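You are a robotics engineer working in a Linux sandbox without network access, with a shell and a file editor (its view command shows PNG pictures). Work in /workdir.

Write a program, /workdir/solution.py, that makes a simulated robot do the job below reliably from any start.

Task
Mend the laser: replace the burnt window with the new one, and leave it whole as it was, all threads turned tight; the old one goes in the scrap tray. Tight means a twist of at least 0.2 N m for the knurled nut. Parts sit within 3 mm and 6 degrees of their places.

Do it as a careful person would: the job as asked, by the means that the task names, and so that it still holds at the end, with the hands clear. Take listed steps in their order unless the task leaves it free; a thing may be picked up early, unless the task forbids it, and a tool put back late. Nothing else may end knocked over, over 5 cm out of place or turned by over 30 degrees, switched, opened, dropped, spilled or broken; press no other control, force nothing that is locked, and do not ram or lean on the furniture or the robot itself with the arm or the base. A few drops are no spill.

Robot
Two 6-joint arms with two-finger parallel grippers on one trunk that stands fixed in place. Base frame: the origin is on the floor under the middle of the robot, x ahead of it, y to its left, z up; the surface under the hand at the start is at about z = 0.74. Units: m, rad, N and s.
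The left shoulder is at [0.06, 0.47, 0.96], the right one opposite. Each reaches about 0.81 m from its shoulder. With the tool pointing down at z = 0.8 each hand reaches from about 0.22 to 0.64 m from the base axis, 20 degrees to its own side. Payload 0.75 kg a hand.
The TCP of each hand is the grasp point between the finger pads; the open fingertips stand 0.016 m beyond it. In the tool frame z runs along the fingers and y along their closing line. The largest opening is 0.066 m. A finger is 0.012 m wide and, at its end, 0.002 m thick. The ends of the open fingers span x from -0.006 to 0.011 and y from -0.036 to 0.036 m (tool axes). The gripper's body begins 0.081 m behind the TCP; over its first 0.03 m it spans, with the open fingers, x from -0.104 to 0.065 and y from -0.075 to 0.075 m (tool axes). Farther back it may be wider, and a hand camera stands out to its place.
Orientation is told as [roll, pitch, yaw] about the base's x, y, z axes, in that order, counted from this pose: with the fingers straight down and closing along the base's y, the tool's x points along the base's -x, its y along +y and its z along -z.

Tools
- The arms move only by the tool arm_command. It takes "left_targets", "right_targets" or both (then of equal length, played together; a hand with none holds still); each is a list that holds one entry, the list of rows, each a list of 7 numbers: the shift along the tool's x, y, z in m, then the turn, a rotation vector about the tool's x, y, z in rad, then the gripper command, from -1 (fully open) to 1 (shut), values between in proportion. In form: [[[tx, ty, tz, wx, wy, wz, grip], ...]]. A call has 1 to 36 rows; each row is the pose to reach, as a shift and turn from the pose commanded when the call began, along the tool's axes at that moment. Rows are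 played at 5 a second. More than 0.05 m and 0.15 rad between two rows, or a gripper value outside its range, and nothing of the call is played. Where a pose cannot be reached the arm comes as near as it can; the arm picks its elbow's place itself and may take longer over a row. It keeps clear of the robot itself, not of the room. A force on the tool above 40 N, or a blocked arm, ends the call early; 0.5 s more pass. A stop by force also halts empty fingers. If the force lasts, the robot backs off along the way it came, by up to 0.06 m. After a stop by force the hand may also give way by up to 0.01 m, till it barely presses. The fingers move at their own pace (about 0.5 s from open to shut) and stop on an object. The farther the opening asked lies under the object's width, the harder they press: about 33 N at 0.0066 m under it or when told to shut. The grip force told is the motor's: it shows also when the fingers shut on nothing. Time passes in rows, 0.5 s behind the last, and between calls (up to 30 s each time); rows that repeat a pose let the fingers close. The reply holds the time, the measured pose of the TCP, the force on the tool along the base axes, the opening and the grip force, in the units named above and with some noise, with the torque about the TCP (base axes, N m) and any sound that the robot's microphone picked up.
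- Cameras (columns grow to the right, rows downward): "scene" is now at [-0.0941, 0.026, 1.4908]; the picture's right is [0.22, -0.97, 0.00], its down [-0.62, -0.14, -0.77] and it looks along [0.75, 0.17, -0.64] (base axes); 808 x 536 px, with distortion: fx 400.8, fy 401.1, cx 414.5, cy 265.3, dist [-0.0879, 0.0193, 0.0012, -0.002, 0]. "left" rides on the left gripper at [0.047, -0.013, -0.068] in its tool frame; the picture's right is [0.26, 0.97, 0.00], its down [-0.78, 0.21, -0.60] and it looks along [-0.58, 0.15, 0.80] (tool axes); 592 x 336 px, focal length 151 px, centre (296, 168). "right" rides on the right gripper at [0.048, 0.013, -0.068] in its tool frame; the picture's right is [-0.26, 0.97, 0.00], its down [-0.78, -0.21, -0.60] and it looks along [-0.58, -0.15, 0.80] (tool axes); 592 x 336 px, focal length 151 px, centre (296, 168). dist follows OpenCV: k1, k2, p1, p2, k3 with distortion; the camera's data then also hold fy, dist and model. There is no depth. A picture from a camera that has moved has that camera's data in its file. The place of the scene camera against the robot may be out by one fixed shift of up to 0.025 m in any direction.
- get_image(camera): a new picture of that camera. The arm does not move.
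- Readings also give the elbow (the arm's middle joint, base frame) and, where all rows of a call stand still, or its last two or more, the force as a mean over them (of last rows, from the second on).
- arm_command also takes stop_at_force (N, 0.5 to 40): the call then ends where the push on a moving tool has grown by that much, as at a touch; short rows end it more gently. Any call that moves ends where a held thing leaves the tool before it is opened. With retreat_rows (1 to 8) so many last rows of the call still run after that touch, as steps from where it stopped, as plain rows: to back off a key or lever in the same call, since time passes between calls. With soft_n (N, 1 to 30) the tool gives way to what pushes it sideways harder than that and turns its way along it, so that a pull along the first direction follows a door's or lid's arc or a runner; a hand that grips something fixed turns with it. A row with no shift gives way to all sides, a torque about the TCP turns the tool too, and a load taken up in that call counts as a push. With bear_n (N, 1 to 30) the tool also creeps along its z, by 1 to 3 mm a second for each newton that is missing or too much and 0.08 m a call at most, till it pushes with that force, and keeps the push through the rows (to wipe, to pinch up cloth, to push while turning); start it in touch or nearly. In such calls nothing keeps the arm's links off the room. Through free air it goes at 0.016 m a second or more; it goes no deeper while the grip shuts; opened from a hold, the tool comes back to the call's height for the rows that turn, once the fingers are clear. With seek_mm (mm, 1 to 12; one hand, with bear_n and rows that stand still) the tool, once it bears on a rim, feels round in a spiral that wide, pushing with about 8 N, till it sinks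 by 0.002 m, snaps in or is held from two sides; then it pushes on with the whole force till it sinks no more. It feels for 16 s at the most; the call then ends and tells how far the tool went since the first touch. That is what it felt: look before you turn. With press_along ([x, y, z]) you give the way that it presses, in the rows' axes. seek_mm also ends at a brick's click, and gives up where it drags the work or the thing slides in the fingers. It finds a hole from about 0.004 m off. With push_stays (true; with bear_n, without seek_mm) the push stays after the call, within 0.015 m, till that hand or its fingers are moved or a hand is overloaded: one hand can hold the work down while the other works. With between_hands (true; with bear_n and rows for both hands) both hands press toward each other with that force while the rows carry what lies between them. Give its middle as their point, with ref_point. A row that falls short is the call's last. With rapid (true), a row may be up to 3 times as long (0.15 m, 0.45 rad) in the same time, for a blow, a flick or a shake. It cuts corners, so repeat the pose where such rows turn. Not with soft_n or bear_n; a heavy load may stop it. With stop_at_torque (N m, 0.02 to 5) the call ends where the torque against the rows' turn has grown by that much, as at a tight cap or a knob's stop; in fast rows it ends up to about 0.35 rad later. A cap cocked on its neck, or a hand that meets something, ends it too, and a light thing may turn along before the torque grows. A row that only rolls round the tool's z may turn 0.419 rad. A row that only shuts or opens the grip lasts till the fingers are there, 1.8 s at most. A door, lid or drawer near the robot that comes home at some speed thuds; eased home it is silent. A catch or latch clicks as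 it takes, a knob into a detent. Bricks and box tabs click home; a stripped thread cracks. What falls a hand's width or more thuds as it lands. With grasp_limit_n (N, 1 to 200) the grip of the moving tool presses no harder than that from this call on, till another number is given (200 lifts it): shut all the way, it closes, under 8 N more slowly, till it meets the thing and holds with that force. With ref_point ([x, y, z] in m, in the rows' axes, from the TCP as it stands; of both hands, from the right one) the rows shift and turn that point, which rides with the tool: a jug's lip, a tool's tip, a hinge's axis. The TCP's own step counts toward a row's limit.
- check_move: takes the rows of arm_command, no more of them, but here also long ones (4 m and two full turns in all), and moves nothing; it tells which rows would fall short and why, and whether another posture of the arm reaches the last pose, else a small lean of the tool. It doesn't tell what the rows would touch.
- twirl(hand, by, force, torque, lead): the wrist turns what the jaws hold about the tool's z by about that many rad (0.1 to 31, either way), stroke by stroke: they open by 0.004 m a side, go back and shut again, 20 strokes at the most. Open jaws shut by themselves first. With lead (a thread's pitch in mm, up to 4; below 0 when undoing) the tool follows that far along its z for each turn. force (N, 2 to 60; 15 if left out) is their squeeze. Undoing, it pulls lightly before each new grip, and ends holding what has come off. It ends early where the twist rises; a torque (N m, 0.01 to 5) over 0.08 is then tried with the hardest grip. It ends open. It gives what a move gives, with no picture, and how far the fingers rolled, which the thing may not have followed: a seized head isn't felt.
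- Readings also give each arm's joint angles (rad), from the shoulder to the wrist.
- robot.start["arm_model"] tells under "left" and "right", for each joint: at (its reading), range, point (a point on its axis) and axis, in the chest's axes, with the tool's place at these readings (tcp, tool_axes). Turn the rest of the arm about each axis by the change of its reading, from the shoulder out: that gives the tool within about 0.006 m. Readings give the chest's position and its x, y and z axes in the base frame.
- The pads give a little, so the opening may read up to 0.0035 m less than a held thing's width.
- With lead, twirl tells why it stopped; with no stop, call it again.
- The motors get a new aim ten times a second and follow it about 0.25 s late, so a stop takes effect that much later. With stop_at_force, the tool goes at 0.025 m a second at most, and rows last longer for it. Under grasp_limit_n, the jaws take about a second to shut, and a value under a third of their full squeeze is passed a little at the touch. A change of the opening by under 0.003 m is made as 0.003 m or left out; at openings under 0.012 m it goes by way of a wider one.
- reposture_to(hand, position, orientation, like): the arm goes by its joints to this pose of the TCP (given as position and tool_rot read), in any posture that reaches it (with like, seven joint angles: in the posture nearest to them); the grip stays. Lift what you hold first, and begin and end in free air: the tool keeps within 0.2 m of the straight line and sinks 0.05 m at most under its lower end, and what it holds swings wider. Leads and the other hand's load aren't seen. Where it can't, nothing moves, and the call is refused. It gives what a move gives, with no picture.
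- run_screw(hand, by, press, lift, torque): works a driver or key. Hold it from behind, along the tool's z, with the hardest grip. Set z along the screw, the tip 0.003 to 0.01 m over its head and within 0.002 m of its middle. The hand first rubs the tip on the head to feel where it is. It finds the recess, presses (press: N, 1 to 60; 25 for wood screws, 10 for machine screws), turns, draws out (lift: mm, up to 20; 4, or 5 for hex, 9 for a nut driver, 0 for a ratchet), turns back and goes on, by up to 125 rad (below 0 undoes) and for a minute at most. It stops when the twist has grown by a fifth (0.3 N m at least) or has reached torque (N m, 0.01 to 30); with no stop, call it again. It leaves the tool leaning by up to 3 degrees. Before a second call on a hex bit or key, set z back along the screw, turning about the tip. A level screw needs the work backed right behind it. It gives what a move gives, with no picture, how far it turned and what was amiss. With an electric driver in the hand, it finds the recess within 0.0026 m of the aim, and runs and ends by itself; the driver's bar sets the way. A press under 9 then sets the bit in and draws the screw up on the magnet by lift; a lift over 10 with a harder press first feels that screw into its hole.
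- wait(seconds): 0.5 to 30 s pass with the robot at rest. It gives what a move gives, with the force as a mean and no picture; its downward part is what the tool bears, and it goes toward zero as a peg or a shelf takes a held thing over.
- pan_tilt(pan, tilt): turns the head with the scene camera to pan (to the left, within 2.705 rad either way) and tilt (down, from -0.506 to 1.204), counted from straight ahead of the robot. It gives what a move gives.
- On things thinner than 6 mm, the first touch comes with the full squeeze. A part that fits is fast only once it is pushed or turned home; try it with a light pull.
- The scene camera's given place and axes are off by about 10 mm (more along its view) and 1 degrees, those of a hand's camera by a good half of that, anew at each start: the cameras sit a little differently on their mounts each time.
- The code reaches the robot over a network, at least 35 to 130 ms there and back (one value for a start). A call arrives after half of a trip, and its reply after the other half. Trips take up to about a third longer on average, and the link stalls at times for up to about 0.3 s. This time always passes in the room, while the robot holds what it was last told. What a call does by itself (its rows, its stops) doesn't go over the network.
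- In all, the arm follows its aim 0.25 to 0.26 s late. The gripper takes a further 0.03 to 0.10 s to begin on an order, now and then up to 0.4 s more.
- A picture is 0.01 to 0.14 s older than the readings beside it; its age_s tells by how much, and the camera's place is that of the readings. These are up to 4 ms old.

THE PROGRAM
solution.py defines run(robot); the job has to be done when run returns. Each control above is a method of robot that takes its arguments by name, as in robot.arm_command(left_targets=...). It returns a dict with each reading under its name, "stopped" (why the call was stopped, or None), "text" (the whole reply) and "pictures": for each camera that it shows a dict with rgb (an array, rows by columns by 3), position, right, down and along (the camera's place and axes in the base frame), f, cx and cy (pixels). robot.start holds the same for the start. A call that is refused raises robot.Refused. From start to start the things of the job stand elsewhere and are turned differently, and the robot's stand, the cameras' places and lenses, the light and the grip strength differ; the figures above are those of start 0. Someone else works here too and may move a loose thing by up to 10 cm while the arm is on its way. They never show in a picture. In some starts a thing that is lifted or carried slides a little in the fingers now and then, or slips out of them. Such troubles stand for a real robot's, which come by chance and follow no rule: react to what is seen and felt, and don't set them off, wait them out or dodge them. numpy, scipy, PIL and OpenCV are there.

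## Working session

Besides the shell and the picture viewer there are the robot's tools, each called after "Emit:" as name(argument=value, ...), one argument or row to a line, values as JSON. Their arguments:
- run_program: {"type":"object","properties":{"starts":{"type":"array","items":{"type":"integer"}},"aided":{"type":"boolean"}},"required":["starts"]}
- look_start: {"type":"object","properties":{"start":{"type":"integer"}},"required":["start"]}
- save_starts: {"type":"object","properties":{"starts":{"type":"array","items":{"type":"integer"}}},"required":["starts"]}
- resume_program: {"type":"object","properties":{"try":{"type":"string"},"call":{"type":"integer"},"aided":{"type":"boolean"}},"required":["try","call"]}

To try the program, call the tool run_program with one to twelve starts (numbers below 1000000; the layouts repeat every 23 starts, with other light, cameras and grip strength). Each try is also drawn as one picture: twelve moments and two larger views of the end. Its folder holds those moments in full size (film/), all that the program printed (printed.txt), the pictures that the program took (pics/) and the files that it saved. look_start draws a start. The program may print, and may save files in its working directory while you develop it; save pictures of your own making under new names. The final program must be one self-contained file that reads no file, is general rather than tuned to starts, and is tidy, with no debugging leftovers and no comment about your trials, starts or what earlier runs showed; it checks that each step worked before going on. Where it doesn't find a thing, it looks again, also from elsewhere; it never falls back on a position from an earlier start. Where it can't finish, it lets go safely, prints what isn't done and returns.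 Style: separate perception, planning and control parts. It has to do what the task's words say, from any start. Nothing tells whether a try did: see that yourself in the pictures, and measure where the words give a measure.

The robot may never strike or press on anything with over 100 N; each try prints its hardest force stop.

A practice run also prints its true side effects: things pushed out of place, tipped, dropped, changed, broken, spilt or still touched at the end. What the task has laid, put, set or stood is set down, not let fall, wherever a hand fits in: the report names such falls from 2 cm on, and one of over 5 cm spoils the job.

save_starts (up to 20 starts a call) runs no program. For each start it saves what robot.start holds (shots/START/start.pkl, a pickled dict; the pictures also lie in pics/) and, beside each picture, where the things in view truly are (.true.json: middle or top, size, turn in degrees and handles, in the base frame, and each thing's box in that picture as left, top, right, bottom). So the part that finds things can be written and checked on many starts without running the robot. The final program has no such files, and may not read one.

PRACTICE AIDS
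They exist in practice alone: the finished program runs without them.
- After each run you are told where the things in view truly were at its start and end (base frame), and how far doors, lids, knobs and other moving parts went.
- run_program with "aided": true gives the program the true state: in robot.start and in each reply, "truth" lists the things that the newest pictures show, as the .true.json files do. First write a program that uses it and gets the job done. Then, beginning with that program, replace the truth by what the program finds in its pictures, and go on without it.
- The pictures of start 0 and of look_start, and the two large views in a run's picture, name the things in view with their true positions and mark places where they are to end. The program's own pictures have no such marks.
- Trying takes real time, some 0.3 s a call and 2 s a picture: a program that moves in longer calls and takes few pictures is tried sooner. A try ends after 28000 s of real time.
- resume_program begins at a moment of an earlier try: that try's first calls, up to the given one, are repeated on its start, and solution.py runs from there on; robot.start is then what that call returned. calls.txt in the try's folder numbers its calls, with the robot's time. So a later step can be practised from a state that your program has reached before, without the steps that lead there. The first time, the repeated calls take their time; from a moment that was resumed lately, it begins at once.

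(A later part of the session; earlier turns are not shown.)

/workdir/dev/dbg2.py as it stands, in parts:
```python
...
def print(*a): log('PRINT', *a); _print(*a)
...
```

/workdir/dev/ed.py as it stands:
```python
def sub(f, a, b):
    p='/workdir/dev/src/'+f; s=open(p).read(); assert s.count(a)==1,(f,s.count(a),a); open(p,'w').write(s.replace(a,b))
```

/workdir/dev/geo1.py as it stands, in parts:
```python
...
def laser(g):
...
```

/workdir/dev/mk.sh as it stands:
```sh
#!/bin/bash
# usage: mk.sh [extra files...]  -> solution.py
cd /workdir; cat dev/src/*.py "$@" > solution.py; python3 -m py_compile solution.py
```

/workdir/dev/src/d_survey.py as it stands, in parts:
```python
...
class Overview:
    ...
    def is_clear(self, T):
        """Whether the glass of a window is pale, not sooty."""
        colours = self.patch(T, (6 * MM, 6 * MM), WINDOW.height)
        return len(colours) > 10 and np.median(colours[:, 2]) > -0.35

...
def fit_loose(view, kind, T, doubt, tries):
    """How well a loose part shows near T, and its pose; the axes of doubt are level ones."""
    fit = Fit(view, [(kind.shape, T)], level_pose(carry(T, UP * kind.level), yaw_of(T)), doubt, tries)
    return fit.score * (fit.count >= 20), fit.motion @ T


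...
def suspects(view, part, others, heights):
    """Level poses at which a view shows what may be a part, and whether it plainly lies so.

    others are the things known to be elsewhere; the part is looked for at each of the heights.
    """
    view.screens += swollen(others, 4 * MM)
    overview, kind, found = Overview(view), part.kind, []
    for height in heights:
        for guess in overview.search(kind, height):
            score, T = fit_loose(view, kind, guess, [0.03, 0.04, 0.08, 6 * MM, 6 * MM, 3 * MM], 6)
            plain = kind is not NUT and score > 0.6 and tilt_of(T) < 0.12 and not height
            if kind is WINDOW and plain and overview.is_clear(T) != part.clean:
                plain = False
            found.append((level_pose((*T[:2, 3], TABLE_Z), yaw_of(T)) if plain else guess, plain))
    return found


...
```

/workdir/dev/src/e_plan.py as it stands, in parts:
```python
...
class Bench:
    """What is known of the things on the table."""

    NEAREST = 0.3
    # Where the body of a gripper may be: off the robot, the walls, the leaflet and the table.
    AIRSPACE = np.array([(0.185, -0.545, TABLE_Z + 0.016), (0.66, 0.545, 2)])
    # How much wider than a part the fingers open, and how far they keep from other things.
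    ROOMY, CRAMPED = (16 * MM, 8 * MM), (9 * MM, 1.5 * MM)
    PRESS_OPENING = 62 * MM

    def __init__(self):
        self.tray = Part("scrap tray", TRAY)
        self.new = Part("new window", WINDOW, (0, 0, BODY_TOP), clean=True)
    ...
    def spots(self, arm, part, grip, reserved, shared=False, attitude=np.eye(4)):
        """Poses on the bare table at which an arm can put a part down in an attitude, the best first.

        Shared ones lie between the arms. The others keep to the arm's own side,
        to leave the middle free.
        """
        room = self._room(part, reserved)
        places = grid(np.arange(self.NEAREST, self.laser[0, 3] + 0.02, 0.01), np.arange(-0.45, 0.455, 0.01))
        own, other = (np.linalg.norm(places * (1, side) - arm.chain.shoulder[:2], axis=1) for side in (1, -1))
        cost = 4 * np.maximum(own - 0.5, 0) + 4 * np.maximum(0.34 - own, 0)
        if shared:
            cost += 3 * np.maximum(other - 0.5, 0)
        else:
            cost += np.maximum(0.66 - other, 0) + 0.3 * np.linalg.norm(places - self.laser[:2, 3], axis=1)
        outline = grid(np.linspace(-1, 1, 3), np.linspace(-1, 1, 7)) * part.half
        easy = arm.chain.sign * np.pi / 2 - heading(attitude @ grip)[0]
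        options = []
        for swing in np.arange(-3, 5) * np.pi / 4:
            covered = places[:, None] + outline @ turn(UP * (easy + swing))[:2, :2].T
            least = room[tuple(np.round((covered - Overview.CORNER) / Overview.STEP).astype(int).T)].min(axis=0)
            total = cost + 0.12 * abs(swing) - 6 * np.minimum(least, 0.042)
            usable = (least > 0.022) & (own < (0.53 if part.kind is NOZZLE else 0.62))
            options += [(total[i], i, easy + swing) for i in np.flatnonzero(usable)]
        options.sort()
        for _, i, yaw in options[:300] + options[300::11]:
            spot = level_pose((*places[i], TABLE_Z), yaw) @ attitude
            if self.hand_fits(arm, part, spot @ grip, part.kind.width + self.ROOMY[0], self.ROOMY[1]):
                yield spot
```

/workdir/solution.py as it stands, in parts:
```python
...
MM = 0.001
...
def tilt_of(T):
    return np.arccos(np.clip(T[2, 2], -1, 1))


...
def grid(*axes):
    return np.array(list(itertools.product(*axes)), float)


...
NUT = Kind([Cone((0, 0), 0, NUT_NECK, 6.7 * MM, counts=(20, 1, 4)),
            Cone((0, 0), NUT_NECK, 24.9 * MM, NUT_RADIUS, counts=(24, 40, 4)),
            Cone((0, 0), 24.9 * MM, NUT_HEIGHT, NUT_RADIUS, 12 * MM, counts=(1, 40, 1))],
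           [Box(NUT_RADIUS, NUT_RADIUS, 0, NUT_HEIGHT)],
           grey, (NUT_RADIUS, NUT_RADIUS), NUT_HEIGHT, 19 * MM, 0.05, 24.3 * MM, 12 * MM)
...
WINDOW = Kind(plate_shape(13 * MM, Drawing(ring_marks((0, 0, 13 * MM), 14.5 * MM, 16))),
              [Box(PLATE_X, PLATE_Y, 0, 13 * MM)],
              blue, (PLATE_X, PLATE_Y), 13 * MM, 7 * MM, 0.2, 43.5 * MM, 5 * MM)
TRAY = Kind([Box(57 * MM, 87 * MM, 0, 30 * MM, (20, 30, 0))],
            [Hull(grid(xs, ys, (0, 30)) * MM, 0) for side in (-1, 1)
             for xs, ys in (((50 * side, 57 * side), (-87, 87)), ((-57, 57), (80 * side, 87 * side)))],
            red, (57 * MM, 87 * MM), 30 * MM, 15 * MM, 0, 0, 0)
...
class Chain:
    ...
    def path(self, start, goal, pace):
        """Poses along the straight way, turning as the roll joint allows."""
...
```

View /tmp/a.png

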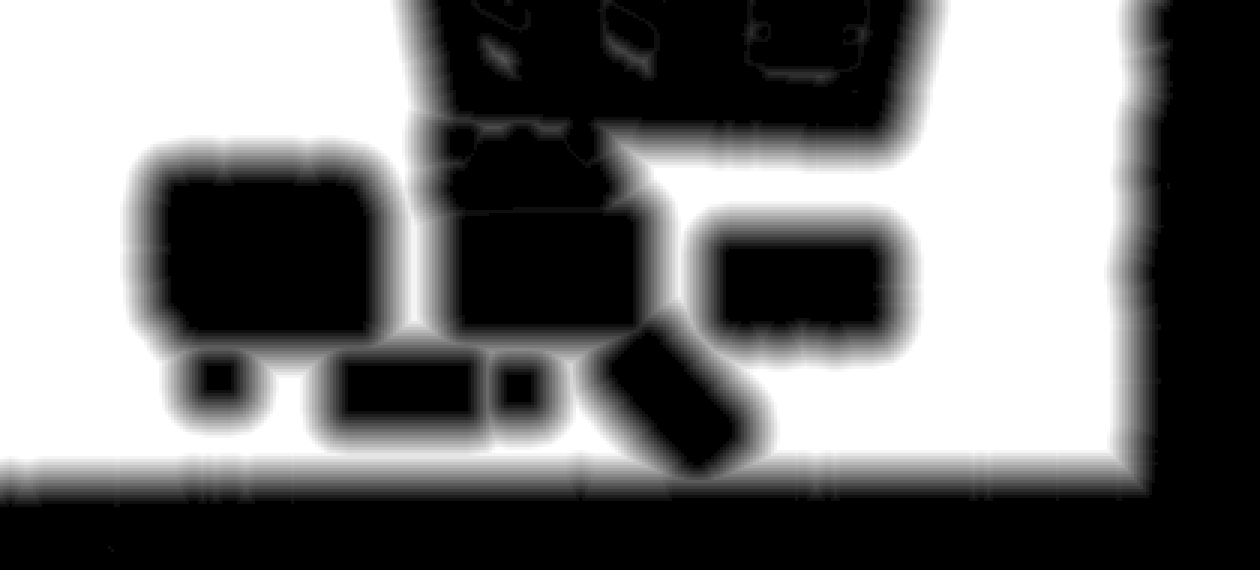

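```bash
cd /workdir; cat > /tmp/e3.py <<'EOF'
exec(open('/workdir/dev/ed.py').read())
sub('e_plan.py', '''    NEAREST = 0.3
''', '')
sub('e_plan.py', '''grid(np.arange(self.NEAREST, self.laser[0, 3] + 0.02, 0.01), np.arange(-0.45, 0.455, 0.01))''', '''grid(np.arange(0.27, 0.585, 0.01), np.arange(-0.45, 0.455, 0.01))''')
sub('e_plan.py', '''        if shared:
''', '''        cost += 4 * np.maximum(0.3 - places[:, 0], 0) + 2 * np.maximum(places[:, 0] - self.laser[0, 3] - 0.01, 0)
        if shared:
''')
sub('d_survey.py', '''            score, T = fit_loose(view, kind, guess, [0.03, 0.04, 0.08, 6 * MM, 6 * MM, 3 * MM], 6)
            plain = kind is not NUT and score > 0.6 and tilt_of(T) < 0.12 and not height
            if kind is WINDOW and plain and overview.is_clear(T) != part.clean:
                plain = False
''', '''            score, T = fit_loose(view, kind, guess, [0.03, 0.04, 0.08, 6 * MM, 6 * MM, 3 * MM], 6)
            plain = kind is not NUT and score > (0.4 if kind is TRAY else 0.58) and tilt_of(T) < 0.14 and not height
            plain = plain and (kind is not WINDOW or overview.is_clear(T) == part.clean)
''')
EOF
python3 /tmp/e3.py; dev/mk.sh; cat > /tmp/t_s.py <<'EOF'
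import sys; sys.path.insert(0,'/workdir')
import solution as S
f=S.fit_loose
def g(view,kind,T,d,t):
    r=f(view,kind,T,d,t); print('   ', 'TRAY' if kind is S.TRAY else 'win', round(r[0],2), round(S.tilt_of(r[1]),2), end=''); return r
S.fit_loose=g
sys.argv=['x','1']
exec(open('/workdir/dev/t_plan.py').read())
EOF
python3 /tmp/t_s.py | cut -c1-250
```

```text
    TRAY 0.61 0.06    win 0.65 0.03    win 0.27 0.010 e[-2.  5.] e[ 6. -1.] | r [ 556. -144.]-45 lean[0. 0.] al4 > l[400. 440.]90 r[ 340. -150.]-90 l[320. 320.]0 l[330. 140.]0 | l [300. -30.]-180 lean[-25.  -0.] al-7 4s
    TRAY 0.59 0.04    win 0.67 0.031 e[-6.  4.] e[6. 0.] | r [ 509. -221.]-5 lean[-25.  -0.] al-7 > l[420. 440.]90 r[ 350. -140.]-90 l[320. 320.]0 l[320. 140.]0 | l [300. -30.]-0 lean[-25.   0.] al7 4s
    TRAY 0.62 0.05    win 0.83 0.012 e[0. 5.] e[-1.  1.] | r [ 321. -172.]-33 lean[-10.   0.] al5 > l[440. 440.]90 r[ 440. -150.]-90 l[330. 320.]0 l[330. 140.]0 | l [310.  10.]90 lean[-25.   0.] al-11 4s
    TRAY 0.67 0.04    win 0.86 0.01    win 0.24 0.03 e[-2.  4.] e[2. 0.] | r [ 498. -104.]-81 lean[-10.  -0.] al29 > l[400. 440.]90 r[ 340. -150.]-90 l[330. 320.]0 l[330. 140.]0 | l [300. -30.]-0 lean[-25.   0.] al7 5s
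    TRAY 0.63 0.05    win 0.67 0.024 e[-3.  5.] e[ 5. -2.] | r [ 444. -180.]-46 lean[-25.   0.] al7 > l[440. 440.]90 r[ 370. -130.]-90 l[330. 320.]0 l[330. 140.]0 | l [300. -30.]-180 lean[-25.  -0.] al-7 4s
    TRAY 0.62 0.06    win 0.85 0.025 e[-2.  3.] e[ 5. -2.] | r [ 425. -213.]54 lean[-25.  -0.] al-7 > l[300. 150.]90 l[300. 220.]90 l[370. 320.]0 l[380. 130.]0 | l [300. -30.]-0 lean[-25.   0.] al7 4s
    TRAY 0.7 0.05    win 0.83 0.026 e[2. 4.] e[ 4. -2.] | r [537. -62.]-87 lean[-39.  -0.] al-9 > l[300. 150.]90 l[300. 220.]90 l[370. 320.]0 l[380. 130.]0 | l [300. -30.]-0 lean[-25.   0.] al7 4s
    TRAY 0.61 0.05    win 0.63 0.027 e[-4.  3.] e[1. 2.] | r [ 510. -221.]-61 lean[-25.   0.] al7 > l[440. 440.]90 r[ 430. -140.]-90 l[320. 320.]0 l[320. 140.]0 | l [300. -30.]-180 lean[-25.  -0.] al-7 4s
    TRAY 0.68 0.06    win 0.78 0.028 e[-2.  4.] e[ 2. -1.] | r [519. -36.]71 lean[-25.  10.] al7 > l[380. 240.]90 l[510. 250.]90 l[310. 320.]0 l[310. 140.]0 | l [300. -30.]-180 lean[-25.  -0.] al-7 4s
    TRAY 0.59 0.04    win 0.9 0.09 e[-3.  3.] e[ 1. -1.] > l[430. 440.]90 r[ 340. -210.]-90 l[330. 310.]0 l[320. 140.]0 | l [341. -83.]13 lean[-25.   0.] al7 4s
    TRAY 0.71 0.05    win 0.77 0.0310 e[-3.  4.] e[ 2. -1.] | r [ 329. -260.]35 lean[-25.  -0.] al-7 > l[440. 440.]90 r[ 450. -220.]-90 l[330. 320.]0 l[330. 140.]0 | l [300. -30.]-0 lean[-25.   0.] al7 4s
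    TRAY 0.66 0.04    win 0.55 0.04INSPECT new window [ 393. -183.]30
11 e[-4.  6.] e[4. 0.] | r [ 393. -183.]30 lean[-25.  -0.] al-7 > l[440. 440.]90 r[ 450. -300.]-90 l[320. 320.]0 l[330. 140.]0 | l [300. -30.]-0 lean[-25.   0.] al7 4s
    TRAY 0.58 0.06    win 0.69 0.0412 e[-2. -0.] e[ 5. -0.] | r [ 547. -178.]-21 lean[-25.  -0.] al-7 > l[440. 440.]90 r[ 430. -140.]-90 l[330. 320.]0 l[320. 140.]0 | l [300. -30.]-0 lean[-25.   0.] al7 4s
    TRAY 0.68 0.05    win 0.76 0.0213 e[-1.  5.] e[ 1. -1.] | r [ 404. -288.]-2 lean[-25.  -0.] al-7 > l[440. 440.]90 r[ 430. -140.]-90 l[330. 320.]0 l[330. 140.]0 | l [300. -30.]-0 lean[-25.   0.] al7 4s
    TRAY 0.67 0.06    win 0.68 0.06    win 0.37 0.0314 e[-5.  3.] e[ 7. -1.] | r [556. -62.]-7 lean[-39.  -0.] al-9 > l[300. 150.]90 l[300. 220.]90 l[370. 320.]0 l[380. 130.]0 | l [300. -30.]-0 lean[-25.   0.] al7 4s
    TRAY 0.69 0.03    win 0.72 0.0415 e[ 0. -1.] e[ 2. -0.] | r [ 425. -187.]-77 lean[-25.  -0.] al-7 > l[400. 440.]90 r[ 300. -150.]-90 l[330. 320.]0 l[330. 140.]0 | l [300. -30.]-0 lean[-25.   0.] al7 4s
    TRAY 0.63 0.05    win 0.83 0.0216 e[-7.  4.] e[ 5. -3.] | r [ 310. -220.]53 lean[-25.  -0.] al-7 > l[440. 440.]90 r[ 370. -120.]-90 l[320. 320.]0 l[320. 140.]0 | l [300. -30.]-0 lean[-25.   0.] al7 4s
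    TRAY 0.67 0.05    win 0.85 0.0217 e[-3.  4.] e[ 3. -1.] | r [324. -64.]24 lean[-25.  -0.] al-7 > l[370. 150.]90 r[ 440. -150.]-90 l[440. 450.]-90 l[330. 270.]0 | l [300. 100.]-0 lean[-25.   0.] al7 14s
    TRAY 0.66 0.05    win 0.7 0.0318 e[-2.  4.] e[ 1. -1.] | r [ 303. -157.]-45 lean[-25.   0.] al7 > l[440. 440.]90 r[ 340. -260.]-90 l[330. 330.]0 l[320. 160.]0 | l [280. -20.]-180 lean[-25.  -0.] al-7 4s
    TRAY 0.59 0.04    win 0.91 0.0219 e[-2.  4.] e[-0. -0.] > l[440. 440.]90 r[ 340. -140.]-90 l[330. 330.]0 l[320. 160.]0 | l [292. -16.]31 lean[-25.  -0.] al11 4s
    TRAY 0.69 0.06    win 0.93 0.01    win 0.47 0.0120 e[-2.  2.] e[ 1. -1.] > l[510. 250.]90 l[270. 160.]90 l[330. 330.]0 l[340. 160.]0 | l [313. -14.]-48 lean[-25.  -0.] al-7 4s
    TRAY 0.69 0.05    win 0.81 0.0221 e[-3.  4.] e[ 4. -3.] > l[380. 290.]90 l[380. 360.]90 l[390. 190.]0 l[300. 160.]0 | l [337.  -4.]-31 lean[-25.   0.] al7 4s
    TRAY 0.66 0.05    win 0.75 0.0322 e[-1.  5.] e[ 6. -4.] | r [ 444. -298.]45 lean[-25.  -0.] al-7 > l[400. 440.]90 r[ 370. -130.]-90 l[330. 320.]0 l[330. 140.]0 | l [300. -30.]-0 lean[-25.   0.] al7 4s
```

```bash
cd /workdir; dev/mk.sh dev/dbg.py dev/dbg2.py
```

```text
(no output)
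```

Emit:
run_program(
  starts=[234,237,243,249,252,118,123,132,273,270,255,274],
  aided=true,
)

```text
start 234: the program crashed; ended at 135 s after 58 calls; force stops 0; side effects: head window is still touched; picture: runs/044_start234/film.png
truly, at the start (base frame, m): new window middle [0.439, -0.178, 0.75], turned 43.0 degrees; air jet block middle [0.443, 0.01, 0.84], turned -90.0 degrees; copper nozzle middle [0.443, 0.01, 0.865], turned -90.0 degrees; knurled nut middle [0.443, 0.058, 0.868], turned -90.0 degrees; knurled nut middle [0.443, -0.038, 0.868], turned -90.0 degrees; burnt window middle [0.443, 0.01, 0.826], turned -90.0 degrees; scrap tray top [0.448, 0.28, 0.744], turned -90.0 degrees; clean pad middle [0.429, -0.265, 0.742], turned -99.0 degrees; scrap tray middle [0.448, 0.28, 0.755], turned -90.0 degrees
truly, at the end (base frame, m): new window middle [0.439, -0.179, 0.75], turned 43.0 degrees; air jet block middle [0.443, 0.01, 0.84], turned -90.0 degrees; copper nozzle middle [0.443, 0.01, 0.865], turned -90.0 degrees; knurled nut middle [0.443, 0.058, 0.868], turned -90.0 degrees; knurled nut middle [0.443, -0.038, 0.868], turned -90.0 degrees; burnt window middle [0.443, 0.01, 0.826], turned -90.0 degrees; scrap tray top [0.448, 0.28, 0.744], turned -90.0 degrees; clean pad middle [0.429, -0.265, 0.742], turned -99.0 degrees; leaflet middle [0.771, -0.028, 0.873], turned -92.0 degrees; scrap tray middle [0.448, 0.28, 0.755], turned -90.0 degrees
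Traceback (most recent call last):
  File "solution.py", line 2194, in run
    Job(SPY[0]).run()
    ~~~~~~~~~~~~~~~^^
  File "solution.py", line 1853, in run
    self.persist(*self.steps[0])
    ~~~~~~~~~~~~^^^^^^^^^^^^^^^^
  File "solution.py", line 2186, in _p2
    return _persist(job, name, step, part)
  File "solution.py", line 2056, in persist
    return step(part)
  File "solution.py", line 2019, in lay_ready
    self.make_ready(part)
    ~~~~~~~~~~~~~~~^^^^^^
  File "solution.py", line 2003, in make_ready
    self.park(self.get_hold(part))
              ~~~~~~~~~~~~~^^^^^^
  File "solution.py", line 1971, in get_hold
    self.alone(choice[0]).pick(part, choice[1])
    ~~~~~~~~~~~~~~~~~~~~~~~~~~^^^^^^^^^^^^^^^^^
  File "solution.py", line 2135, in g
    try: r = f(self, *a, **k)
             ~^^^^^^^^^^^^^^^
  File "solution.py", line 1561, in pick
    self._grip(part, part.pose @ grip, opening)
    ~~~~~~~~~~^^^^^^^^^^^^^^^^^^^^^^^^^^^^^^^^^
  File "solution.py", line 2139, in g
    s = show(self, r, SPY[0].n-n, *a, **k)
TypeError: <lambda>() takes 5 positional arguments but 6 were given

start 237: the program crashed; ended at 147 s after 71 calls; force stops 0; side effects: head window is still touched; picture: runs/044_start237/film.png
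truly, at the start (base frame, m): new window middle [0.509, -0.223, 0.75], turned -152.0 degrees; air jet block middle [0.443, 0.01, 0.84], turned -90.0 degrees; copper nozzle middle [0.443, 0.01, 0.865], turned -90.0 degrees; knurled nut middle [0.443, 0.058, 0.868], turned -90.0 degrees; knurled nut middle [0.443, -0.038, 0.868], turned -90.0 degrees; burnt window middle [0.443, 0.01, 0.826], turned -90.0 degrees; scrap tray top [0.448, 0.28, 0.744], turned -90.0 degrees; clean pad middle [0.523, -0.177, 0.742], turned -89.0 degrees; scrap tray middle [0.448, 0.28, 0.755], turned -90.0 degrees
truly, at the end (base frame, m): new window middle [0.509, -0.222, 0.751], turned -152.0 degrees; air jet block middle [0.443, 0.01, 0.84], turned -90.0 degrees; copper nozzle middle [0.443, 0.01, 0.865], turned -90.0 degrees; knurled nut middle [0.443, 0.058, 0.868], turned -90.0 degrees; knurled nut middle [0.443, -0.038, 0.868], turned -90.0 degrees; burnt window middle [0.443, 0.01, 0.826], turned -90.0 degrees; scrap tray top [0.448, 0.28, 0.744], turned -90.0 degrees; clean pad middle [0.523, -0.177, 0.742], turned -89.0 degrees; scrap tray middle [0.448, 0.28, 0.755], turned -90.0 degrees; leaflet middle [0.797, 0.101, 0.873], turned -88.0 degrees
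Traceback (most recent call last):
  File "solution.py", line 2194, in run
    Job(SPY[0]).run()
    ~~~~~~~~~~~~~~~^^
  File "solution.py", line 1853, in run
    self.persist(*self.steps[0])
    ~~~~~~~~~~~~^^^^^^^^^^^^^^^^
  File "solution.py", line 2186, in _p2
    return _persist(job, name, step, part)
  File "solution.py", line 2056, in persist
    return step(part)
  File "solution.py", line 2019, in lay_ready
    self.make_ready(part)
    ~~~~~~~~~~~~~~~^^^^^^
  File "solution.py", line 2003, in make_ready
    self.park(self.get_hold(part))
              ~~~~~~~~~~~~~^^^^^^
  File "solution.py", line 1971, in get_hold
    self.alone(choice[0]).pick(part, choice[1])
    ~~~~~~~~~~~~~~~~~~~~~~~~~~^^^^^^^^^^^^^^^^^
  File "solution.py", line 2135, in g
    try: r = f(self, *a, **k)
             ~^^^^^^^^^^^^^^^
  File "solution.py", line 1561, in pick
    self._grip(part, part.pose @ grip, opening)
    ~~~~~~~~~~^^^^^^^^^^^^^^^^^^^^^^^^^^^^^^^^^
  File "solution.py", line 2139, in g
    s = show(self, r, SPY[0].n-n, *a, **k)
TypeError: <lambda>() takes 5 positional arguments but 6 were given

start 243: the program crashed; ended at 132 s after 58 calls; force stops 0; side effects: head window is still touched; picture: runs/044_start243/film.png
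truly, at the start (base frame, m): new window middle [0.403, -0.287, 0.75], turned 90.0 degrees; air jet block middle [0.443, 0.01, 0.84], turned -90.0 degrees; copper nozzle middle [0.443, 0.01, 0.865], turned -90.0 degrees; knurled nut middle [0.443, 0.058, 0.868], turned -90.0 degrees; knurled nut middle [0.443, -0.038, 0.868], turned -90.0 degrees; burnt window middle [0.443, 0.01, 0.826], turned -90.0 degrees; scrap tray top [0.448, 0.28, 0.744], turned -90.0 degrees; scrap tray middle [0.448, 0.28, 0.755], turned -90.0 degrees; clean pad middle [0.362, -0.259, 0.742], turned -77.0 degrees; leaflet middle [0.697, -0.018, 0.873], turned -74.0 degrees
truly, at the end (base frame, m): new window middle [0.404, -0.287, 0.75], turned 90.0 degrees; air jet block middle [0.443, 0.01, 0.84], turned -90.0 degrees; copper nozzle middle [0.443, 0.01, 0.865], turned -90.0 degrees; knurled nut middle [0.443, 0.058, 0.868], turned -90.0 degrees; knurled nut middle [0.443, -0.038, 0.868], turned -90.0 degrees; burnt window middle [0.443, 0.01, 0.826], turned -90.0 degrees; scrap tray top [0.448, 0.28, 0.744], turned -90.0 degrees; clean pad middle [0.362, -0.259, 0.742], turned -77.0 degrees; scrap tray middle [0.448, 0.28, 0.755], turned -90.0 degrees; leaflet middle [0.697, -0.018, 0.873], turned -74.0 degrees
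Traceback (most recent call last):
  File "solution.py", line 2194, in run
    Job(SPY[0]).run()
    ~~~~~~~~~~~~~~~^^
  File "solution.py", line 1853, in run
    self.persist(*self.steps[0])
    ~~~~~~~~~~~~^^^^^^^^^^^^^^^^
  File "solution.py", line 2186, in _p2
    return _persist(job, name, step, part)
  File "solution.py", line 2056, in persist
    return step(part)
  File "solution.py", line 2019, in lay_ready
    self.make_ready(part)
    ~~~~~~~~~~~~~~~^^^^^^
  File "solution.py", line 2003, in make_ready
    self.park(self.get_hold(part))
              ~~~~~~~~~~~~~^^^^^^
  File "solution.py", line 1971, in get_hold
    self.alone(choice[0]).pick(part, choice[1])
    ~~~~~~~~~~~~~~~~~~~~~~~~~~^^^^^^^^^^^^^^^^^
  File "solution.py", line 2135, in g
    try: r = f(self, *a, **k)
             ~^^^^^^^^^^^^^^^
  File "solution.py", line 1561, in pick
    self._grip(part, part.pose @ grip, opening)
    ~~~~~~~~~~^^^^^^^^^^^^^^^^^^^^^^^^^^^^^^^^^
  File "solution.py", line 2139, in g
    s = show(self, r, SPY[0].n-n, *a, **k)
TypeError: <lambda>() takes 5 positional arguments but 6 were given

start 249: the program crashed; ended at 507 s after 272 calls; force stops 0; side effects: head nozzle is still touched; picture: runs/044_start249/film.png
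truly, at the start (base frame, m): new window middle [0.292, -0.016, 0.746], turned -58.0 degrees; air jet block middle [0.443, 0.01, 0.84], turned -90.0 degrees; copper nozzle middle [0.443, 0.01, 0.865], turned -90.0 degrees; knurled nut middle [0.443, 0.058, 0.868], turned -90.0 degrees; knurled nut middle [0.443, -0.038, 0.868], turned -90.0 degrees; burnt window middle [0.443, 0.01, 0.826], turned -90.0 degrees; scrap tray top [0.448, 0.28, 0.744], turned -90.0 degrees; clean pad middle [0.428, -0.24, 0.742], turned -90.0 degrees; scrap tray middle [0.448, 0.28, 0.755], turned -90.0 degrees
truly, at the end (base frame, m): new window middle [0.292, -0.016, 0.746], turned -58.0 degrees; air jet block middle [0.443, 0.01, 0.84], turned -90.0 degrees; copper nozzle middle [0.443, 0.01, 0.865], turned -90.0 degrees; knurled nut middle [0.39, 0.145, 0.753], turned 105.0 degrees; knurled nut middle [0.349, -0.129, 0.753], turned -169.0 degrees; burnt window middle [0.443, 0.01, 0.826], turned -90.0 degrees; scrap tray top [0.448, 0.28, 0.744], turned -90.0 degrees; clean pad middle [0.428, -0.24, 0.742], turned -90.0 degrees; scrap tray middle [0.448, 0.28, 0.755], turned -90.0 degrees; leaflet middle [0.773, -0.07, 0.873], turned -81.0 degrees
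Traceback (most recent call last):
  File "solution.py", line 2194, in run
    Job(SPY[0]).run()
    ~~~~~~~~~~~~~~~^^
  File "solution.py", line 1853, in run
    self.persist(*self.steps[0])
    ~~~~~~~~~~~~^^^^^^^^^^^^^^^^
  File "solution.py", line 2186, in _p2
    return _persist(job, name, step, part)
  File "solution.py", line 2056, in persist
    return step(part)
  File "solution.py", line 2025, in take_off
    hand.unscrew(part) if part.kind is NUT else hand.lift_off(part)
                                                ~~~~~~~~~~~~~^^^^^^
  File "solution.py", line 2135, in g
    try: r = f(self, *a, **k)
             ~^^^^^^^^^^^^^^^
  File "solution.py", line 1616, in lift_off
    self._grip(part, goal, FULL_OPENING)
    ~~~~~~~~~~^^^^^^^^^^^^^^^^^^^^^^^^^^
  File "solution.py", line 2139, in g
    s = show(self, r, SPY[0].n-n, *a, **k)
TypeError: <lambda>() takes 5 positional arguments but 6 were given

start 252: the program crashed; ended at 137 s after 59 calls; force stops 0; side effects: head window is still touched; picture: runs/044_start252/film.png
truly, at the start (base frame, m): new window middle [0.438, -0.294, 0.75], turned 135.0 degrees; air jet block middle [0.443, 0.01, 0.84], turned -90.0 degrees; copper nozzle middle [0.443, 0.01, 0.865], turned -90.0 degrees; knurled nut middle [0.443, 0.058, 0.868], turned -90.0 degrees; knurled nut middle [0.443, -0.038, 0.868], turned -90.0 degrees; burnt window middle [0.443, 0.01, 0.826], turned -90.0 degrees; scrap tray top [0.448, 0.28, 0.744], turned -90.0 degrees; clean pad middle [0.409, -0.257, 0.742], turned -104.0 degrees; scrap tray middle [0.448, 0.28, 0.755], turned -90.0 degrees
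truly, at the end (base frame, m): new window middle [0.438, -0.295, 0.75], turned 135.0 degrees; air jet block middle [0.443, 0.01, 0.84], turned -90.0 degrees; copper nozzle middle [0.443, 0.01, 0.865], turned -90.0 degrees; knurled nut middle [0.443, 0.058, 0.868], turned -90.0 degrees; knurled nut middle [0.443, -0.038, 0.868], turned -90.0 degrees; burnt window middle [0.443, 0.01, 0.826], turned -90.0 degrees; scrap tray top [0.448, 0.28, 0.744], turned -90.0 degrees; clean pad middle [0.409, -0.257, 0.742], turned -104.0 degrees; leaflet middle [0.674, -0.11, 0.873], turned -83.0 degrees; scrap tray middle [0.448, 0.28, 0.755], turned -90.0 degrees
Traceback (most recent call last):
  File "solution.py", line 2194, in run
    Job(SPY[0]).run()
    ~~~~~~~~~~~~~~~^^
  File "solution.py", line 1853, in run
    self.persist(*self.steps[0])
    ~~~~~~~~~~~~^^^^^^^^^^^^^^^^
  File "solution.py", line 2186, in _p2
    return _persist(job, name, step, part)
  File "solution.py", line 2056, in persist
    return step(part)
  File "solution.py", line 2019, in lay_ready
    self.make_ready(part)
    ~~~~~~~~~~~~~~~^^^^^^
  File "solution.py", line 2003, in make_ready
    self.park(self.get_hold(part))
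              ~~~~~~~~~~~~~^^^^^^
  File "solution.py", line 1971, in get_hold
    self.alone(choice[0]).pick(part, choice[1])
    ~~~~~~~~~~~~~~~~~~~~~~~~~~^^^^^^^^^^^^^^^^^
  File "solution.py", line 2135, in g
    try: r = f(self, *a, **k)
             ~^^^^^^^^^^^^^^^
  File "solution.py", line 1561, in pick
    self._grip(part, part.pose @ grip, opening)
    ~~~~~~~~~~^^^^^^^^^^^^^^^^^^^^^^^^^^^^^^^^^
  File "solution.py", line 2139, in g
    s = show(self, r, SPY[0].n-n, *a, **k)
TypeError: <lambda>() takes 5 positional arguments but 6 were given

start 118: the program crashed; ended at 151 s after 66 calls; force stops 0; side effects: head window is still touched; picture: runs/044_start118/film.png
truly, at the start (base frame, m): new window middle [0.496, -0.105, 0.746], turned 8.0 degrees; air jet block middle [0.443, 0.01, 0.84], turned -90.0 degrees; copper nozzle middle [0.443, 0.01, 0.865], turned -90.0 degrees; knurled nut middle [0.443, 0.058, 0.868], turned -90.0 degrees; knurled nut middle [0.443, -0.038, 0.868], turned -90.0 degrees; burnt window middle [0.443, 0.01, 0.826], turned -90.0 degrees; scrap tray top [0.448, 0.28, 0.744], turned -90.0 degrees; clean pad middle [0.428, -0.24, 0.742], turned -90.0 degrees; scrap tray middle [0.448, 0.28, 0.755], turned -90.0 degrees
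truly, at the end (base frame, m): new window middle [0.496, -0.104, 0.747], turned 9.0 degrees; air jet block middle [0.443, 0.01, 0.84], turned -90.0 degrees; copper nozzle middle [0.443, 0.01, 0.865], turned -90.0 degrees; knurled nut middle [0.443, 0.058, 0.868], turned -90.0 degrees; knurled nut middle [0.443, -0.038, 0.868], turned -90.0 degrees; burnt window middle [0.443, 0.01, 0.826], turned -90.0 degrees; scrap tray top [0.448, 0.28, 0.744], turned -90.0 degrees; clean pad middle [0.428, -0.24, 0.742], turned -90.0 degrees; leaflet middle [0.748, 0.054, 0.873], turned -77.0 degrees; scrap tray middle [0.448, 0.28, 0.755], turned -90.0 degrees
Traceback (most recent call last):
  File "solution.py", line 2194, in run
    Job(SPY[0]).run()
    ~~~~~~~~~~~~~~~^^
  File "solution.py", line 1853, in run
    self.persist(*self.steps[0])
    ~~~~~~~~~~~~^^^^^^^^^^^^^^^^
  File "solution.py", line 2186, in _p2
    return _persist(job, name, step, part)
  File "solution.py", line 2056, in persist
    return step(part)
  File "solution.py", line 2019, in lay_ready
    self.make_ready(part)
    ~~~~~~~~~~~~~~~^^^^^^
  File "solution.py", line 2003, in make_ready
    self.park(self.get_hold(part))
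              ~~~~~~~~~~~~~^^^^^^
  File "solution.py", line 1971, in get_hold
    self.alone(choice[0]).pick(part, choice[1])
    ~~~~~~~~~~~~~~~~~~~~~~~~~~^^^^^^^^^^^^^^^^^
  File "solution.py", line 2135, in g
    try: r = f(self, *a, **k)
             ~^^^^^^^^^^^^^^^
  File "solution.py", line 1561, in pick
    self._grip(part, part.pose @ grip, opening)
    ~~~~~~~~~~^^^^^^^^^^^^^^^^^^^^^^^^^^^^^^^^^
  File "solution.py", line 2139, in g
    s = show(self, r, SPY[0].n-n, *a, **k)
TypeError: <lambda>() takes 5 positional arguments but 6 were given

start 123: the program crashed; ended at 128 s after 54 calls; force stops 0; side effects: head window is still touched; picture: runs/044_start123/film.png
truly, at the start (base frame, m): new window middle [0.517, -0.035, 0.746], turned 161.0 degrees; air jet block middle [0.443, 0.11, 0.84], turned -90.0 degrees; copper nozzle middle [0.443, 0.11, 0.865], turned -90.0 degrees; knurled nut middle [0.443, 0.158, 0.868], turned -90.0 degrees; knurled nut middle [0.443, 0.062, 0.868], turned -90.0 degrees; burnt window middle [0.443, 0.11, 0.826], turned -90.0 degrees; scrap tray top [0.448, 0.38, 0.744], turned -90.0 degrees; clean pad middle [0.428, -0.14, 0.742], turned -90.0 degrees; scrap tray middle [0.448, 0.38, 0.755], turned -90.0 degrees
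truly, at the end (base frame, m): new window middle [0.516, -0.036, 0.747], turned 160.0 degrees; air jet block middle [0.443, 0.11, 0.84], turned -90.0 degrees; copper nozzle middle [0.443, 0.11, 0.865], turned -90.0 degrees; knurled nut middle [0.443, 0.158, 0.868], turned -90.0 degrees; knurled nut middle [0.443, 0.062, 0.868], turned -90.0 degrees; burnt window middle [0.443, 0.11, 0.826], turned -90.0 degrees; scrap tray top [0.448, 0.38, 0.744], turned -90.0 degrees; clean pad middle [0.428, -0.14, 0.742], turned -90.0 degrees; leaflet middle [0.752, 0.098, 0.873], turned -100.0 degrees; scrap tray middle [0.448, 0.38, 0.755], turned -90.0 degrees
Traceback (most recent call last):
  File "solution.py", line 2194, in run
    Job(SPY[0]).run()
    ~~~~~~~~~~~~~~~^^
  File "solution.py", line 1853, in run
    self.persist(*self.steps[0])
    ~~~~~~~~~~~~^^^^^^^^^^^^^^^^
  File "solution.py", line 2186, in _p2
    return _persist(job, name, step, part)
  File "solution.py", line 2056, in persist
    return step(part)
  File "solution.py", line 2019, in lay_ready
    self.make_ready(part)
    ~~~~~~~~~~~~~~~^^^^^^
  File "solution.py", line 2003, in make_ready
    self.park(self.get_hold(part))
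              ~~~~~~~~~~~~~^^^^^^
  File "solution.py", line 1971, in get_hold
    self.alone(choice[0]).pick(part, choice[1])
    ~~~~~~~~~~~~~~~~~~~~~~~~~~^^^^^^^^^^^^^^^^^
  File "solution.py", line 2135, in g
    try: r = f(self, *a, **k)
             ~^^^^^^^^^^^^^^^
  File "solution.py", line 1561, in pick
    self._grip(part, part.pose @ grip, opening)
    ~~~~~~~~~~^^^^^^^^^^^^^^^^^^^^^^^^^^^^^^^^^
  File "solution.py", line 2139, in g
    s = show(self, r, SPY[0].n-n, *a, **k)
TypeError: <lambda>() takes 5 positional arguments but 6 were given

start 132: the program crashed; ended at 136 s after 61 calls; force stops 0; side effects: head window is still touched; picture: runs/044_start132/film.png
truly, at the start (base frame, m): new window middle [0.321, -0.063, 0.75], turned 114.0 degrees; air jet block middle [0.443, 0.01, 0.84], turned -90.0 degrees; copper nozzle middle [0.443, 0.01, 0.865], turned -90.0 degrees; knurled nut middle [0.443, 0.058, 0.868], turned -90.0 degrees; knurled nut middle [0.443, -0.038, 0.868], turned -90.0 degrees; burnt window middle [0.443, 0.01, 0.826], turned -90.0 degrees; scrap tray top [0.448, 0.28, 0.744], turned -90.0 degrees; clean pad middle [0.321, -0.112, 0.742], turned -89.0 degrees; scrap tray middle [0.448, 0.28, 0.755], turned -90.0 degrees
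truly, at the end (base frame, m): new window middle [0.321, -0.063, 0.751], turned 114.0 degrees; air jet block middle [0.443, 0.01, 0.84], turned -90.0 degrees; copper nozzle middle [0.443, 0.01, 0.865], turned -90.0 degrees; knurled nut middle [0.443, 0.058, 0.868], turned -90.0 degrees; knurled nut middle [0.443, -0.038, 0.868], turned -90.0 degrees; burnt window middle [0.443, 0.01, 0.826], turned -90.0 degrees; scrap tray top [0.448, 0.28, 0.744], turned -90.0 degrees; clean pad middle [0.321, -0.112, 0.742], turned -89.0 degrees; scrap tray middle [0.448, 0.28, 0.755], turned -90.0 degrees
Traceback (most recent call last):
  File "solution.py", line 2194, in run
    Job(SPY[0]).run()
    ~~~~~~~~~~~~~~~^^
  File "solution.py", line 1853, in run
    self.persist(*self.steps[0])
    ~~~~~~~~~~~~^^^^^^^^^^^^^^^^
  File "solution.py", line 2186, in _p2
    return _persist(job, name, step, part)
  File "solution.py", line 2056, in persist
    return step(part)
  File "solution.py", line 2019, in lay_ready
    self.make_ready(part)
    ~~~~~~~~~~~~~~~^^^^^^
  File "solution.py", line 2003, in make_ready
    self.park(self.get_hold(part))
              ~~~~~~~~~~~~~^^^^^^
  File "solution.py", line 1971, in get_hold
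    self.alone(choice[0]).pick(part, choice[1])
    ~~~~~~~~~~~~~~~~~~~~~~~~~~^^^^^^^^^^^^^^^^^
  File "solution.py", line 2135, in g
    try: r = f(self, *a, **k)
             ~^^^^^^^^^^^^^^^
  File "solution.py", line 1561, in pick
    self._grip(part, part.pose @ grip, opening)
    ~~~~~~~~~~^^^^^^^^^^^^^^^^^^^^^^^^^^^^^^^^^
  File "solution.py", line 2139, in g
    s = show(self, r, SPY[0].n-n, *a, **k)
TypeError: <lambda>() takes 5 positional arguments but 6 were given

start 273: the program crashed; ended at 438 s after 227 calls; force stops 0; side effects: head nozzle is still touched; picture: runs/044_start273/film.png
truly, at the start (base frame, m): new window middle [0.312, -0.013, 0.746], turned -138.0 degrees; air jet block middle [0.443, 0.11, 0.84], turned -90.0 degrees; copper nozzle middle [0.443, 0.11, 0.865], turned -90.0 degrees; knurled nut middle [0.443, 0.158, 0.868], turned -90.0 degrees; knurled nut middle [0.443, 0.062, 0.868], turned -90.0 degrees; burnt window middle [0.443, 0.11, 0.826], turned -90.0 degrees; scrap tray top [0.448, 0.38, 0.744], turned -90.0 degrees; clean pad middle [0.428, -0.14, 0.742], turned -90.0 degrees; scrap tray middle [0.448, 0.38, 0.755], turned -90.0 degrees; leaflet middle [0.684, -0.012, 0.873], turned -92.0 degrees
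truly, at the end (base frame, m): new window middle [0.312, -0.013, 0.746], turned -138.0 degrees; air jet block middle [0.443, 0.11, 0.84], turned -90.0 degrees; copper nozzle middle [0.443, 0.11, 0.865], turned -90.0 degrees; knurled nut middle [0.503, 0.248, 0.753], turned 97.0 degrees; knurled nut middle [0.271, 0.158, 0.753], turned 102.0 degrees; burnt window middle [0.443, 0.11, 0.826], turned -90.0 degrees; scrap tray top [0.448, 0.38, 0.744], turned -90.0 degrees; leaflet middle [0.684, -0.012, 0.873], turned -92.0 degrees; clean pad middle [0.428, -0.14, 0.742], turned -90.0 degrees; scrap tray middle [0.448, 0.38, 0.755], turned -90.0 degrees
Traceback (most recent call last):
  File "solution.py", line 2194, in run
    Job(SPY[0]).run()
    ~~~~~~~~~~~~~~~^^
  File "solution.py", line 1853, in run
    self.persist(*self.steps[0])
    ~~~~~~~~~~~~^^^^^^^^^^^^^^^^
  File "solution.py", line 2186, in _p2
    return _persist(job, name, step, part)
  File "solution.py", line 2056, in persist
    return step(part)
  File "solution.py", line 2025, in take_off
    hand.unscrew(part) if part.kind is NUT else hand.lift_off(part)
                                                ~~~~~~~~~~~~~^^^^^^
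  File "solution.py", line 2135, in g
    try: r = f(self, *a, **k)
             ~^^^^^^^^^^^^^^^
  File "solution.py", line 1616, in lift_off
    self._grip(part, goal, FULL_OPENING)
    ~~~~~~~~~~^^^^^^^^^^^^^^^^^^^^^^^^^^
  File "solution.py", line 2139, in g
    s = show(self, r, SPY[0].n-n, *a, **k)
TypeError: <lambda>() takes 5 positional arguments but 6 were given

start 270: the program crashed; ended at 138 s after 63 calls; force stops 0; side effects: head window is still touched; picture: runs/044_start270/film.png
truly, at the start (base frame, m): new window middle [0.321, -0.063, 0.75], turned 114.0 degrees; air jet block middle [0.443, 0.01, 0.84], turned -90.0 degrees; copper nozzle middle [0.443, 0.01, 0.865], turned -90.0 degrees; knurled nut middle [0.443, 0.058, 0.868], turned -90.0 degrees; knurled nut middle [0.443, -0.038, 0.868], turned -90.0 degrees; burnt window middle [0.443, 0.01, 0.826], turned -90.0 degrees; scrap tray top [0.448, 0.28, 0.744], turned -90.0 degrees; clean pad middle [0.321, -0.112, 0.742], turned -89.0 degrees; scrap tray middle [0.448, 0.28, 0.755], turned -90.0 degrees
truly, at the end (base frame, m): new window middle [0.321, -0.065, 0.751], turned 114.0 degrees; air jet block middle [0.443, 0.01, 0.84], turned -90.0 degrees; copper nozzle middle [0.443, 0.01, 0.865], turned -90.0 degrees; knurled nut middle [0.443, 0.058, 0.868], turned -90.0 degrees; knurled nut middle [0.443, -0.038, 0.868], turned -90.0 degrees; burnt window middle [0.443, 0.01, 0.826], turned -90.0 degrees; scrap tray top [0.448, 0.28, 0.744], turned -90.0 degrees; clean pad middle [0.321, -0.112, 0.742], turned -89.0 degrees; scrap tray middle [0.448, 0.28, 0.755], turned -90.0 degrees
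Traceback (most recent call last):
  File "solution.py", line 2194, in run
    Job(SPY[0]).run()
    ~~~~~~~~~~~~~~~^^
  File "solution.py", line 1853, in run
    self.persist(*self.steps[0])
    ~~~~~~~~~~~~^^^^^^^^^^^^^^^^
  File "solution.py", line 2186, in _p2
    return _persist(job, name, step, part)
  File "solution.py", line 2056, in persist
    return step(part)
  File "solution.py", line 2019, in lay_ready
    self.make_ready(part)
    ~~~~~~~~~~~~~~~^^^^^^
  File "solution.py", line 2003, in make_ready
    self.park(self.get_hold(part))
              ~~~~~~~~~~~~~^^^^^^
  File "solution.py", line 1971, in get_hold
    self.alone(choice[0]).pick(part, choice[1])
    ~~~~~~~~~~~~~~~~~~~~~~~~~~^^^^^^^^^^^^^^^^^
  File "solution.py", line 2135, in g
    try: r = f(self, *a, **k)
             ~^^^^^^^^^^^^^^^
  File "solution.py", line 1561, in pick
    self._grip(part, part.pose @ grip, opening)
    ~~~~~~~~~~^^^^^^^^^^^^^^^^^^^^^^^^^^^^^^^^^
  File "solution.py", line 2139, in g
    s = show(self, r, SPY[0].n-n, *a, **k)
TypeError: <lambda>() takes 5 positional arguments but 6 were given

start 255: the program crashed; ended at 135 s after 60 calls; force stops 0; side effects: head window is still touched; picture: runs/044_start255/film.png
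truly, at the start (base frame, m): new window middle [0.322, -0.173, 0.75], turned 57.0 degrees; air jet block middle [0.443, 0.01, 0.84], turned -90.0 degrees; copper nozzle middle [0.443, 0.01, 0.865], turned -90.0 degrees; knurled nut middle [0.443, 0.058, 0.868], turned -90.0 degrees; knurled nut middle [0.443, -0.038, 0.868], turned -90.0 degrees; burnt window middle [0.443, 0.01, 0.826], turned -90.0 degrees; scrap tray top [0.448, 0.28, 0.744], turned -90.0 degrees; clean pad middle [0.318, -0.115, 0.742], turned -92.0 degrees; scrap tray middle [0.448, 0.28, 0.755], turned -90.0 degrees
truly, at the end (base frame, m): new window middle [0.322, -0.172, 0.75], turned 58.0 degrees; air jet block middle [0.443, 0.01, 0.84], turned -90.0 degrees; copper nozzle middle [0.443, 0.01, 0.865], turned -90.0 degrees; knurled nut middle [0.443, 0.058, 0.868], turned -90.0 degrees; knurled nut middle [0.443, -0.038, 0.868], turned -90.0 degrees; burnt window middle [0.443, 0.01, 0.826], turned -90.0 degrees; scrap tray top [0.448, 0.28, 0.744], turned -90.0 degrees; clean pad middle [0.318, -0.115, 0.742], turned -92.0 degrees; scrap tray middle [0.448, 0.28, 0.755], turned -90.0 degrees; leaflet middle [0.713, -0.078, 0.873], turned -93.0 degrees
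Traceback (most recent call last):
  File "solution.py", line 2194, in run
    Job(SPY[0]).run()
    ~~~~~~~~~~~~~~~^^
  File "solution.py", line 1853, in run
    self.persist(*self.steps[0])
    ~~~~~~~~~~~~^^^^^^^^^^^^^^^^
  File "solution.py", line 2186, in _p2
    return _persist(job, name, step, part)
  File "solution.py", line 2056, in persist
    return step(part)
  File "solution.py", line 2019, in lay_ready
    self.make_ready(part)
    ~~~~~~~~~~~~~~~^^^^^^
  File "solution.py", line 2003, in make_ready
    self.park(self.get_hold(part))
              ~~~~~~~~~~~~~^^^^^^
  File "solution.py", line 1971, in get_hold
    self.alone(choice[0]).pick(part, choice[1])
    ~~~~~~~~~~~~~~~~~~~~~~~~~~^^^^^^^^^^^^^^^^^
  File "solution.py", line 2135, in g
    try: r = f(self, *a, **k)
             ~^^^^^^^^^^^^^^^
  File "solution.py", line 1561, in pick
    self._grip(part, part.pose @ grip, opening)
    ~~~~~~~~~~^^^^^^^^^^^^^^^^^^^^^^^^^^^^^^^^^
  File "solution.py", line 2139, in g
    s = show(self, r, SPY[0].n-n, *a, **k)
TypeError: <lambda>() takes 5 positional arguments but 6 were given

start 274: the program crashed; ended at 290 s after 145 calls; force stops 0; side effects: none; picture: runs/044_start274/film.png
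truly, at the start (base frame, m): new window middle [0.333, -0.001, 0.75], turned -123.0 degrees; air jet block middle [0.493, 0.11, 0.84], turned -90.0 degrees; copper nozzle middle [0.493, 0.11, 0.865], turned -90.0 degrees; knurled nut middle [0.493, 0.158, 0.868], turned -90.0 degrees; knurled nut middle [0.493, 0.062, 0.868], turned -90.0 degrees; burnt window middle [0.493, 0.11, 0.826], turned -90.0 degrees; scrap tray top [0.498, 0.38, 0.744], turned -90.0 degrees; clean pad middle [0.337, -0.055, 0.742], turned -94.0 degrees; scrap tray middle [0.498, 0.38, 0.755], turned -90.0 degrees
truly, at the end (base frame, m): new window middle [0.333, -0.001, 0.75], turned -123.0 degrees; air jet block middle [0.493, 0.11, 0.84], turned -90.0 degrees; copper nozzle middle [0.493, 0.11, 0.865], turned -90.0 degrees; knurled nut middle [0.382, 0.287, 0.753], turned 94.0 degrees; knurled nut middle [0.493, 0.062, 0.868], turned -90.0 degrees; burnt window middle [0.493, 0.11, 0.826], turned -90.0 degrees; scrap tray middle [0.498, 0.38, 0.755], turned -90.0 degrees; clean pad middle [0.337, -0.055, 0.742], turned -94.0 degrees
Could not yet take off the left nut: the left nut is not where it was.
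Traceback (most recent call last):
  File "solution.py", line 2194, in run
    Job(SPY[0]).run()
    ~~~~~~~~~~~~~~~^^
  File "solution.py", line 1853, in run
    self.persist(*self.steps[0])
    ~~~~~~~~~~~~^^^^^^^^^^^^^^^^
  File "solution.py", line 2186, in _p2
    return _persist(job, name, step, part)
  File "solution.py", line 2055, in persist
    self.recover(part)
    ~~~~~~~~~~~~^^^^^^
  File "solution.py", line 2083, in recover
    self.search(part, last)
    ~~~~~~~~~~~^^^^^^^^^^^^
  File "solution.py", line 2139, in g
    s = show(self, r, SPY[0].n-n, *a, **k)
TypeError: <lambda>() takes 4 positional arguments but 5 were given
```

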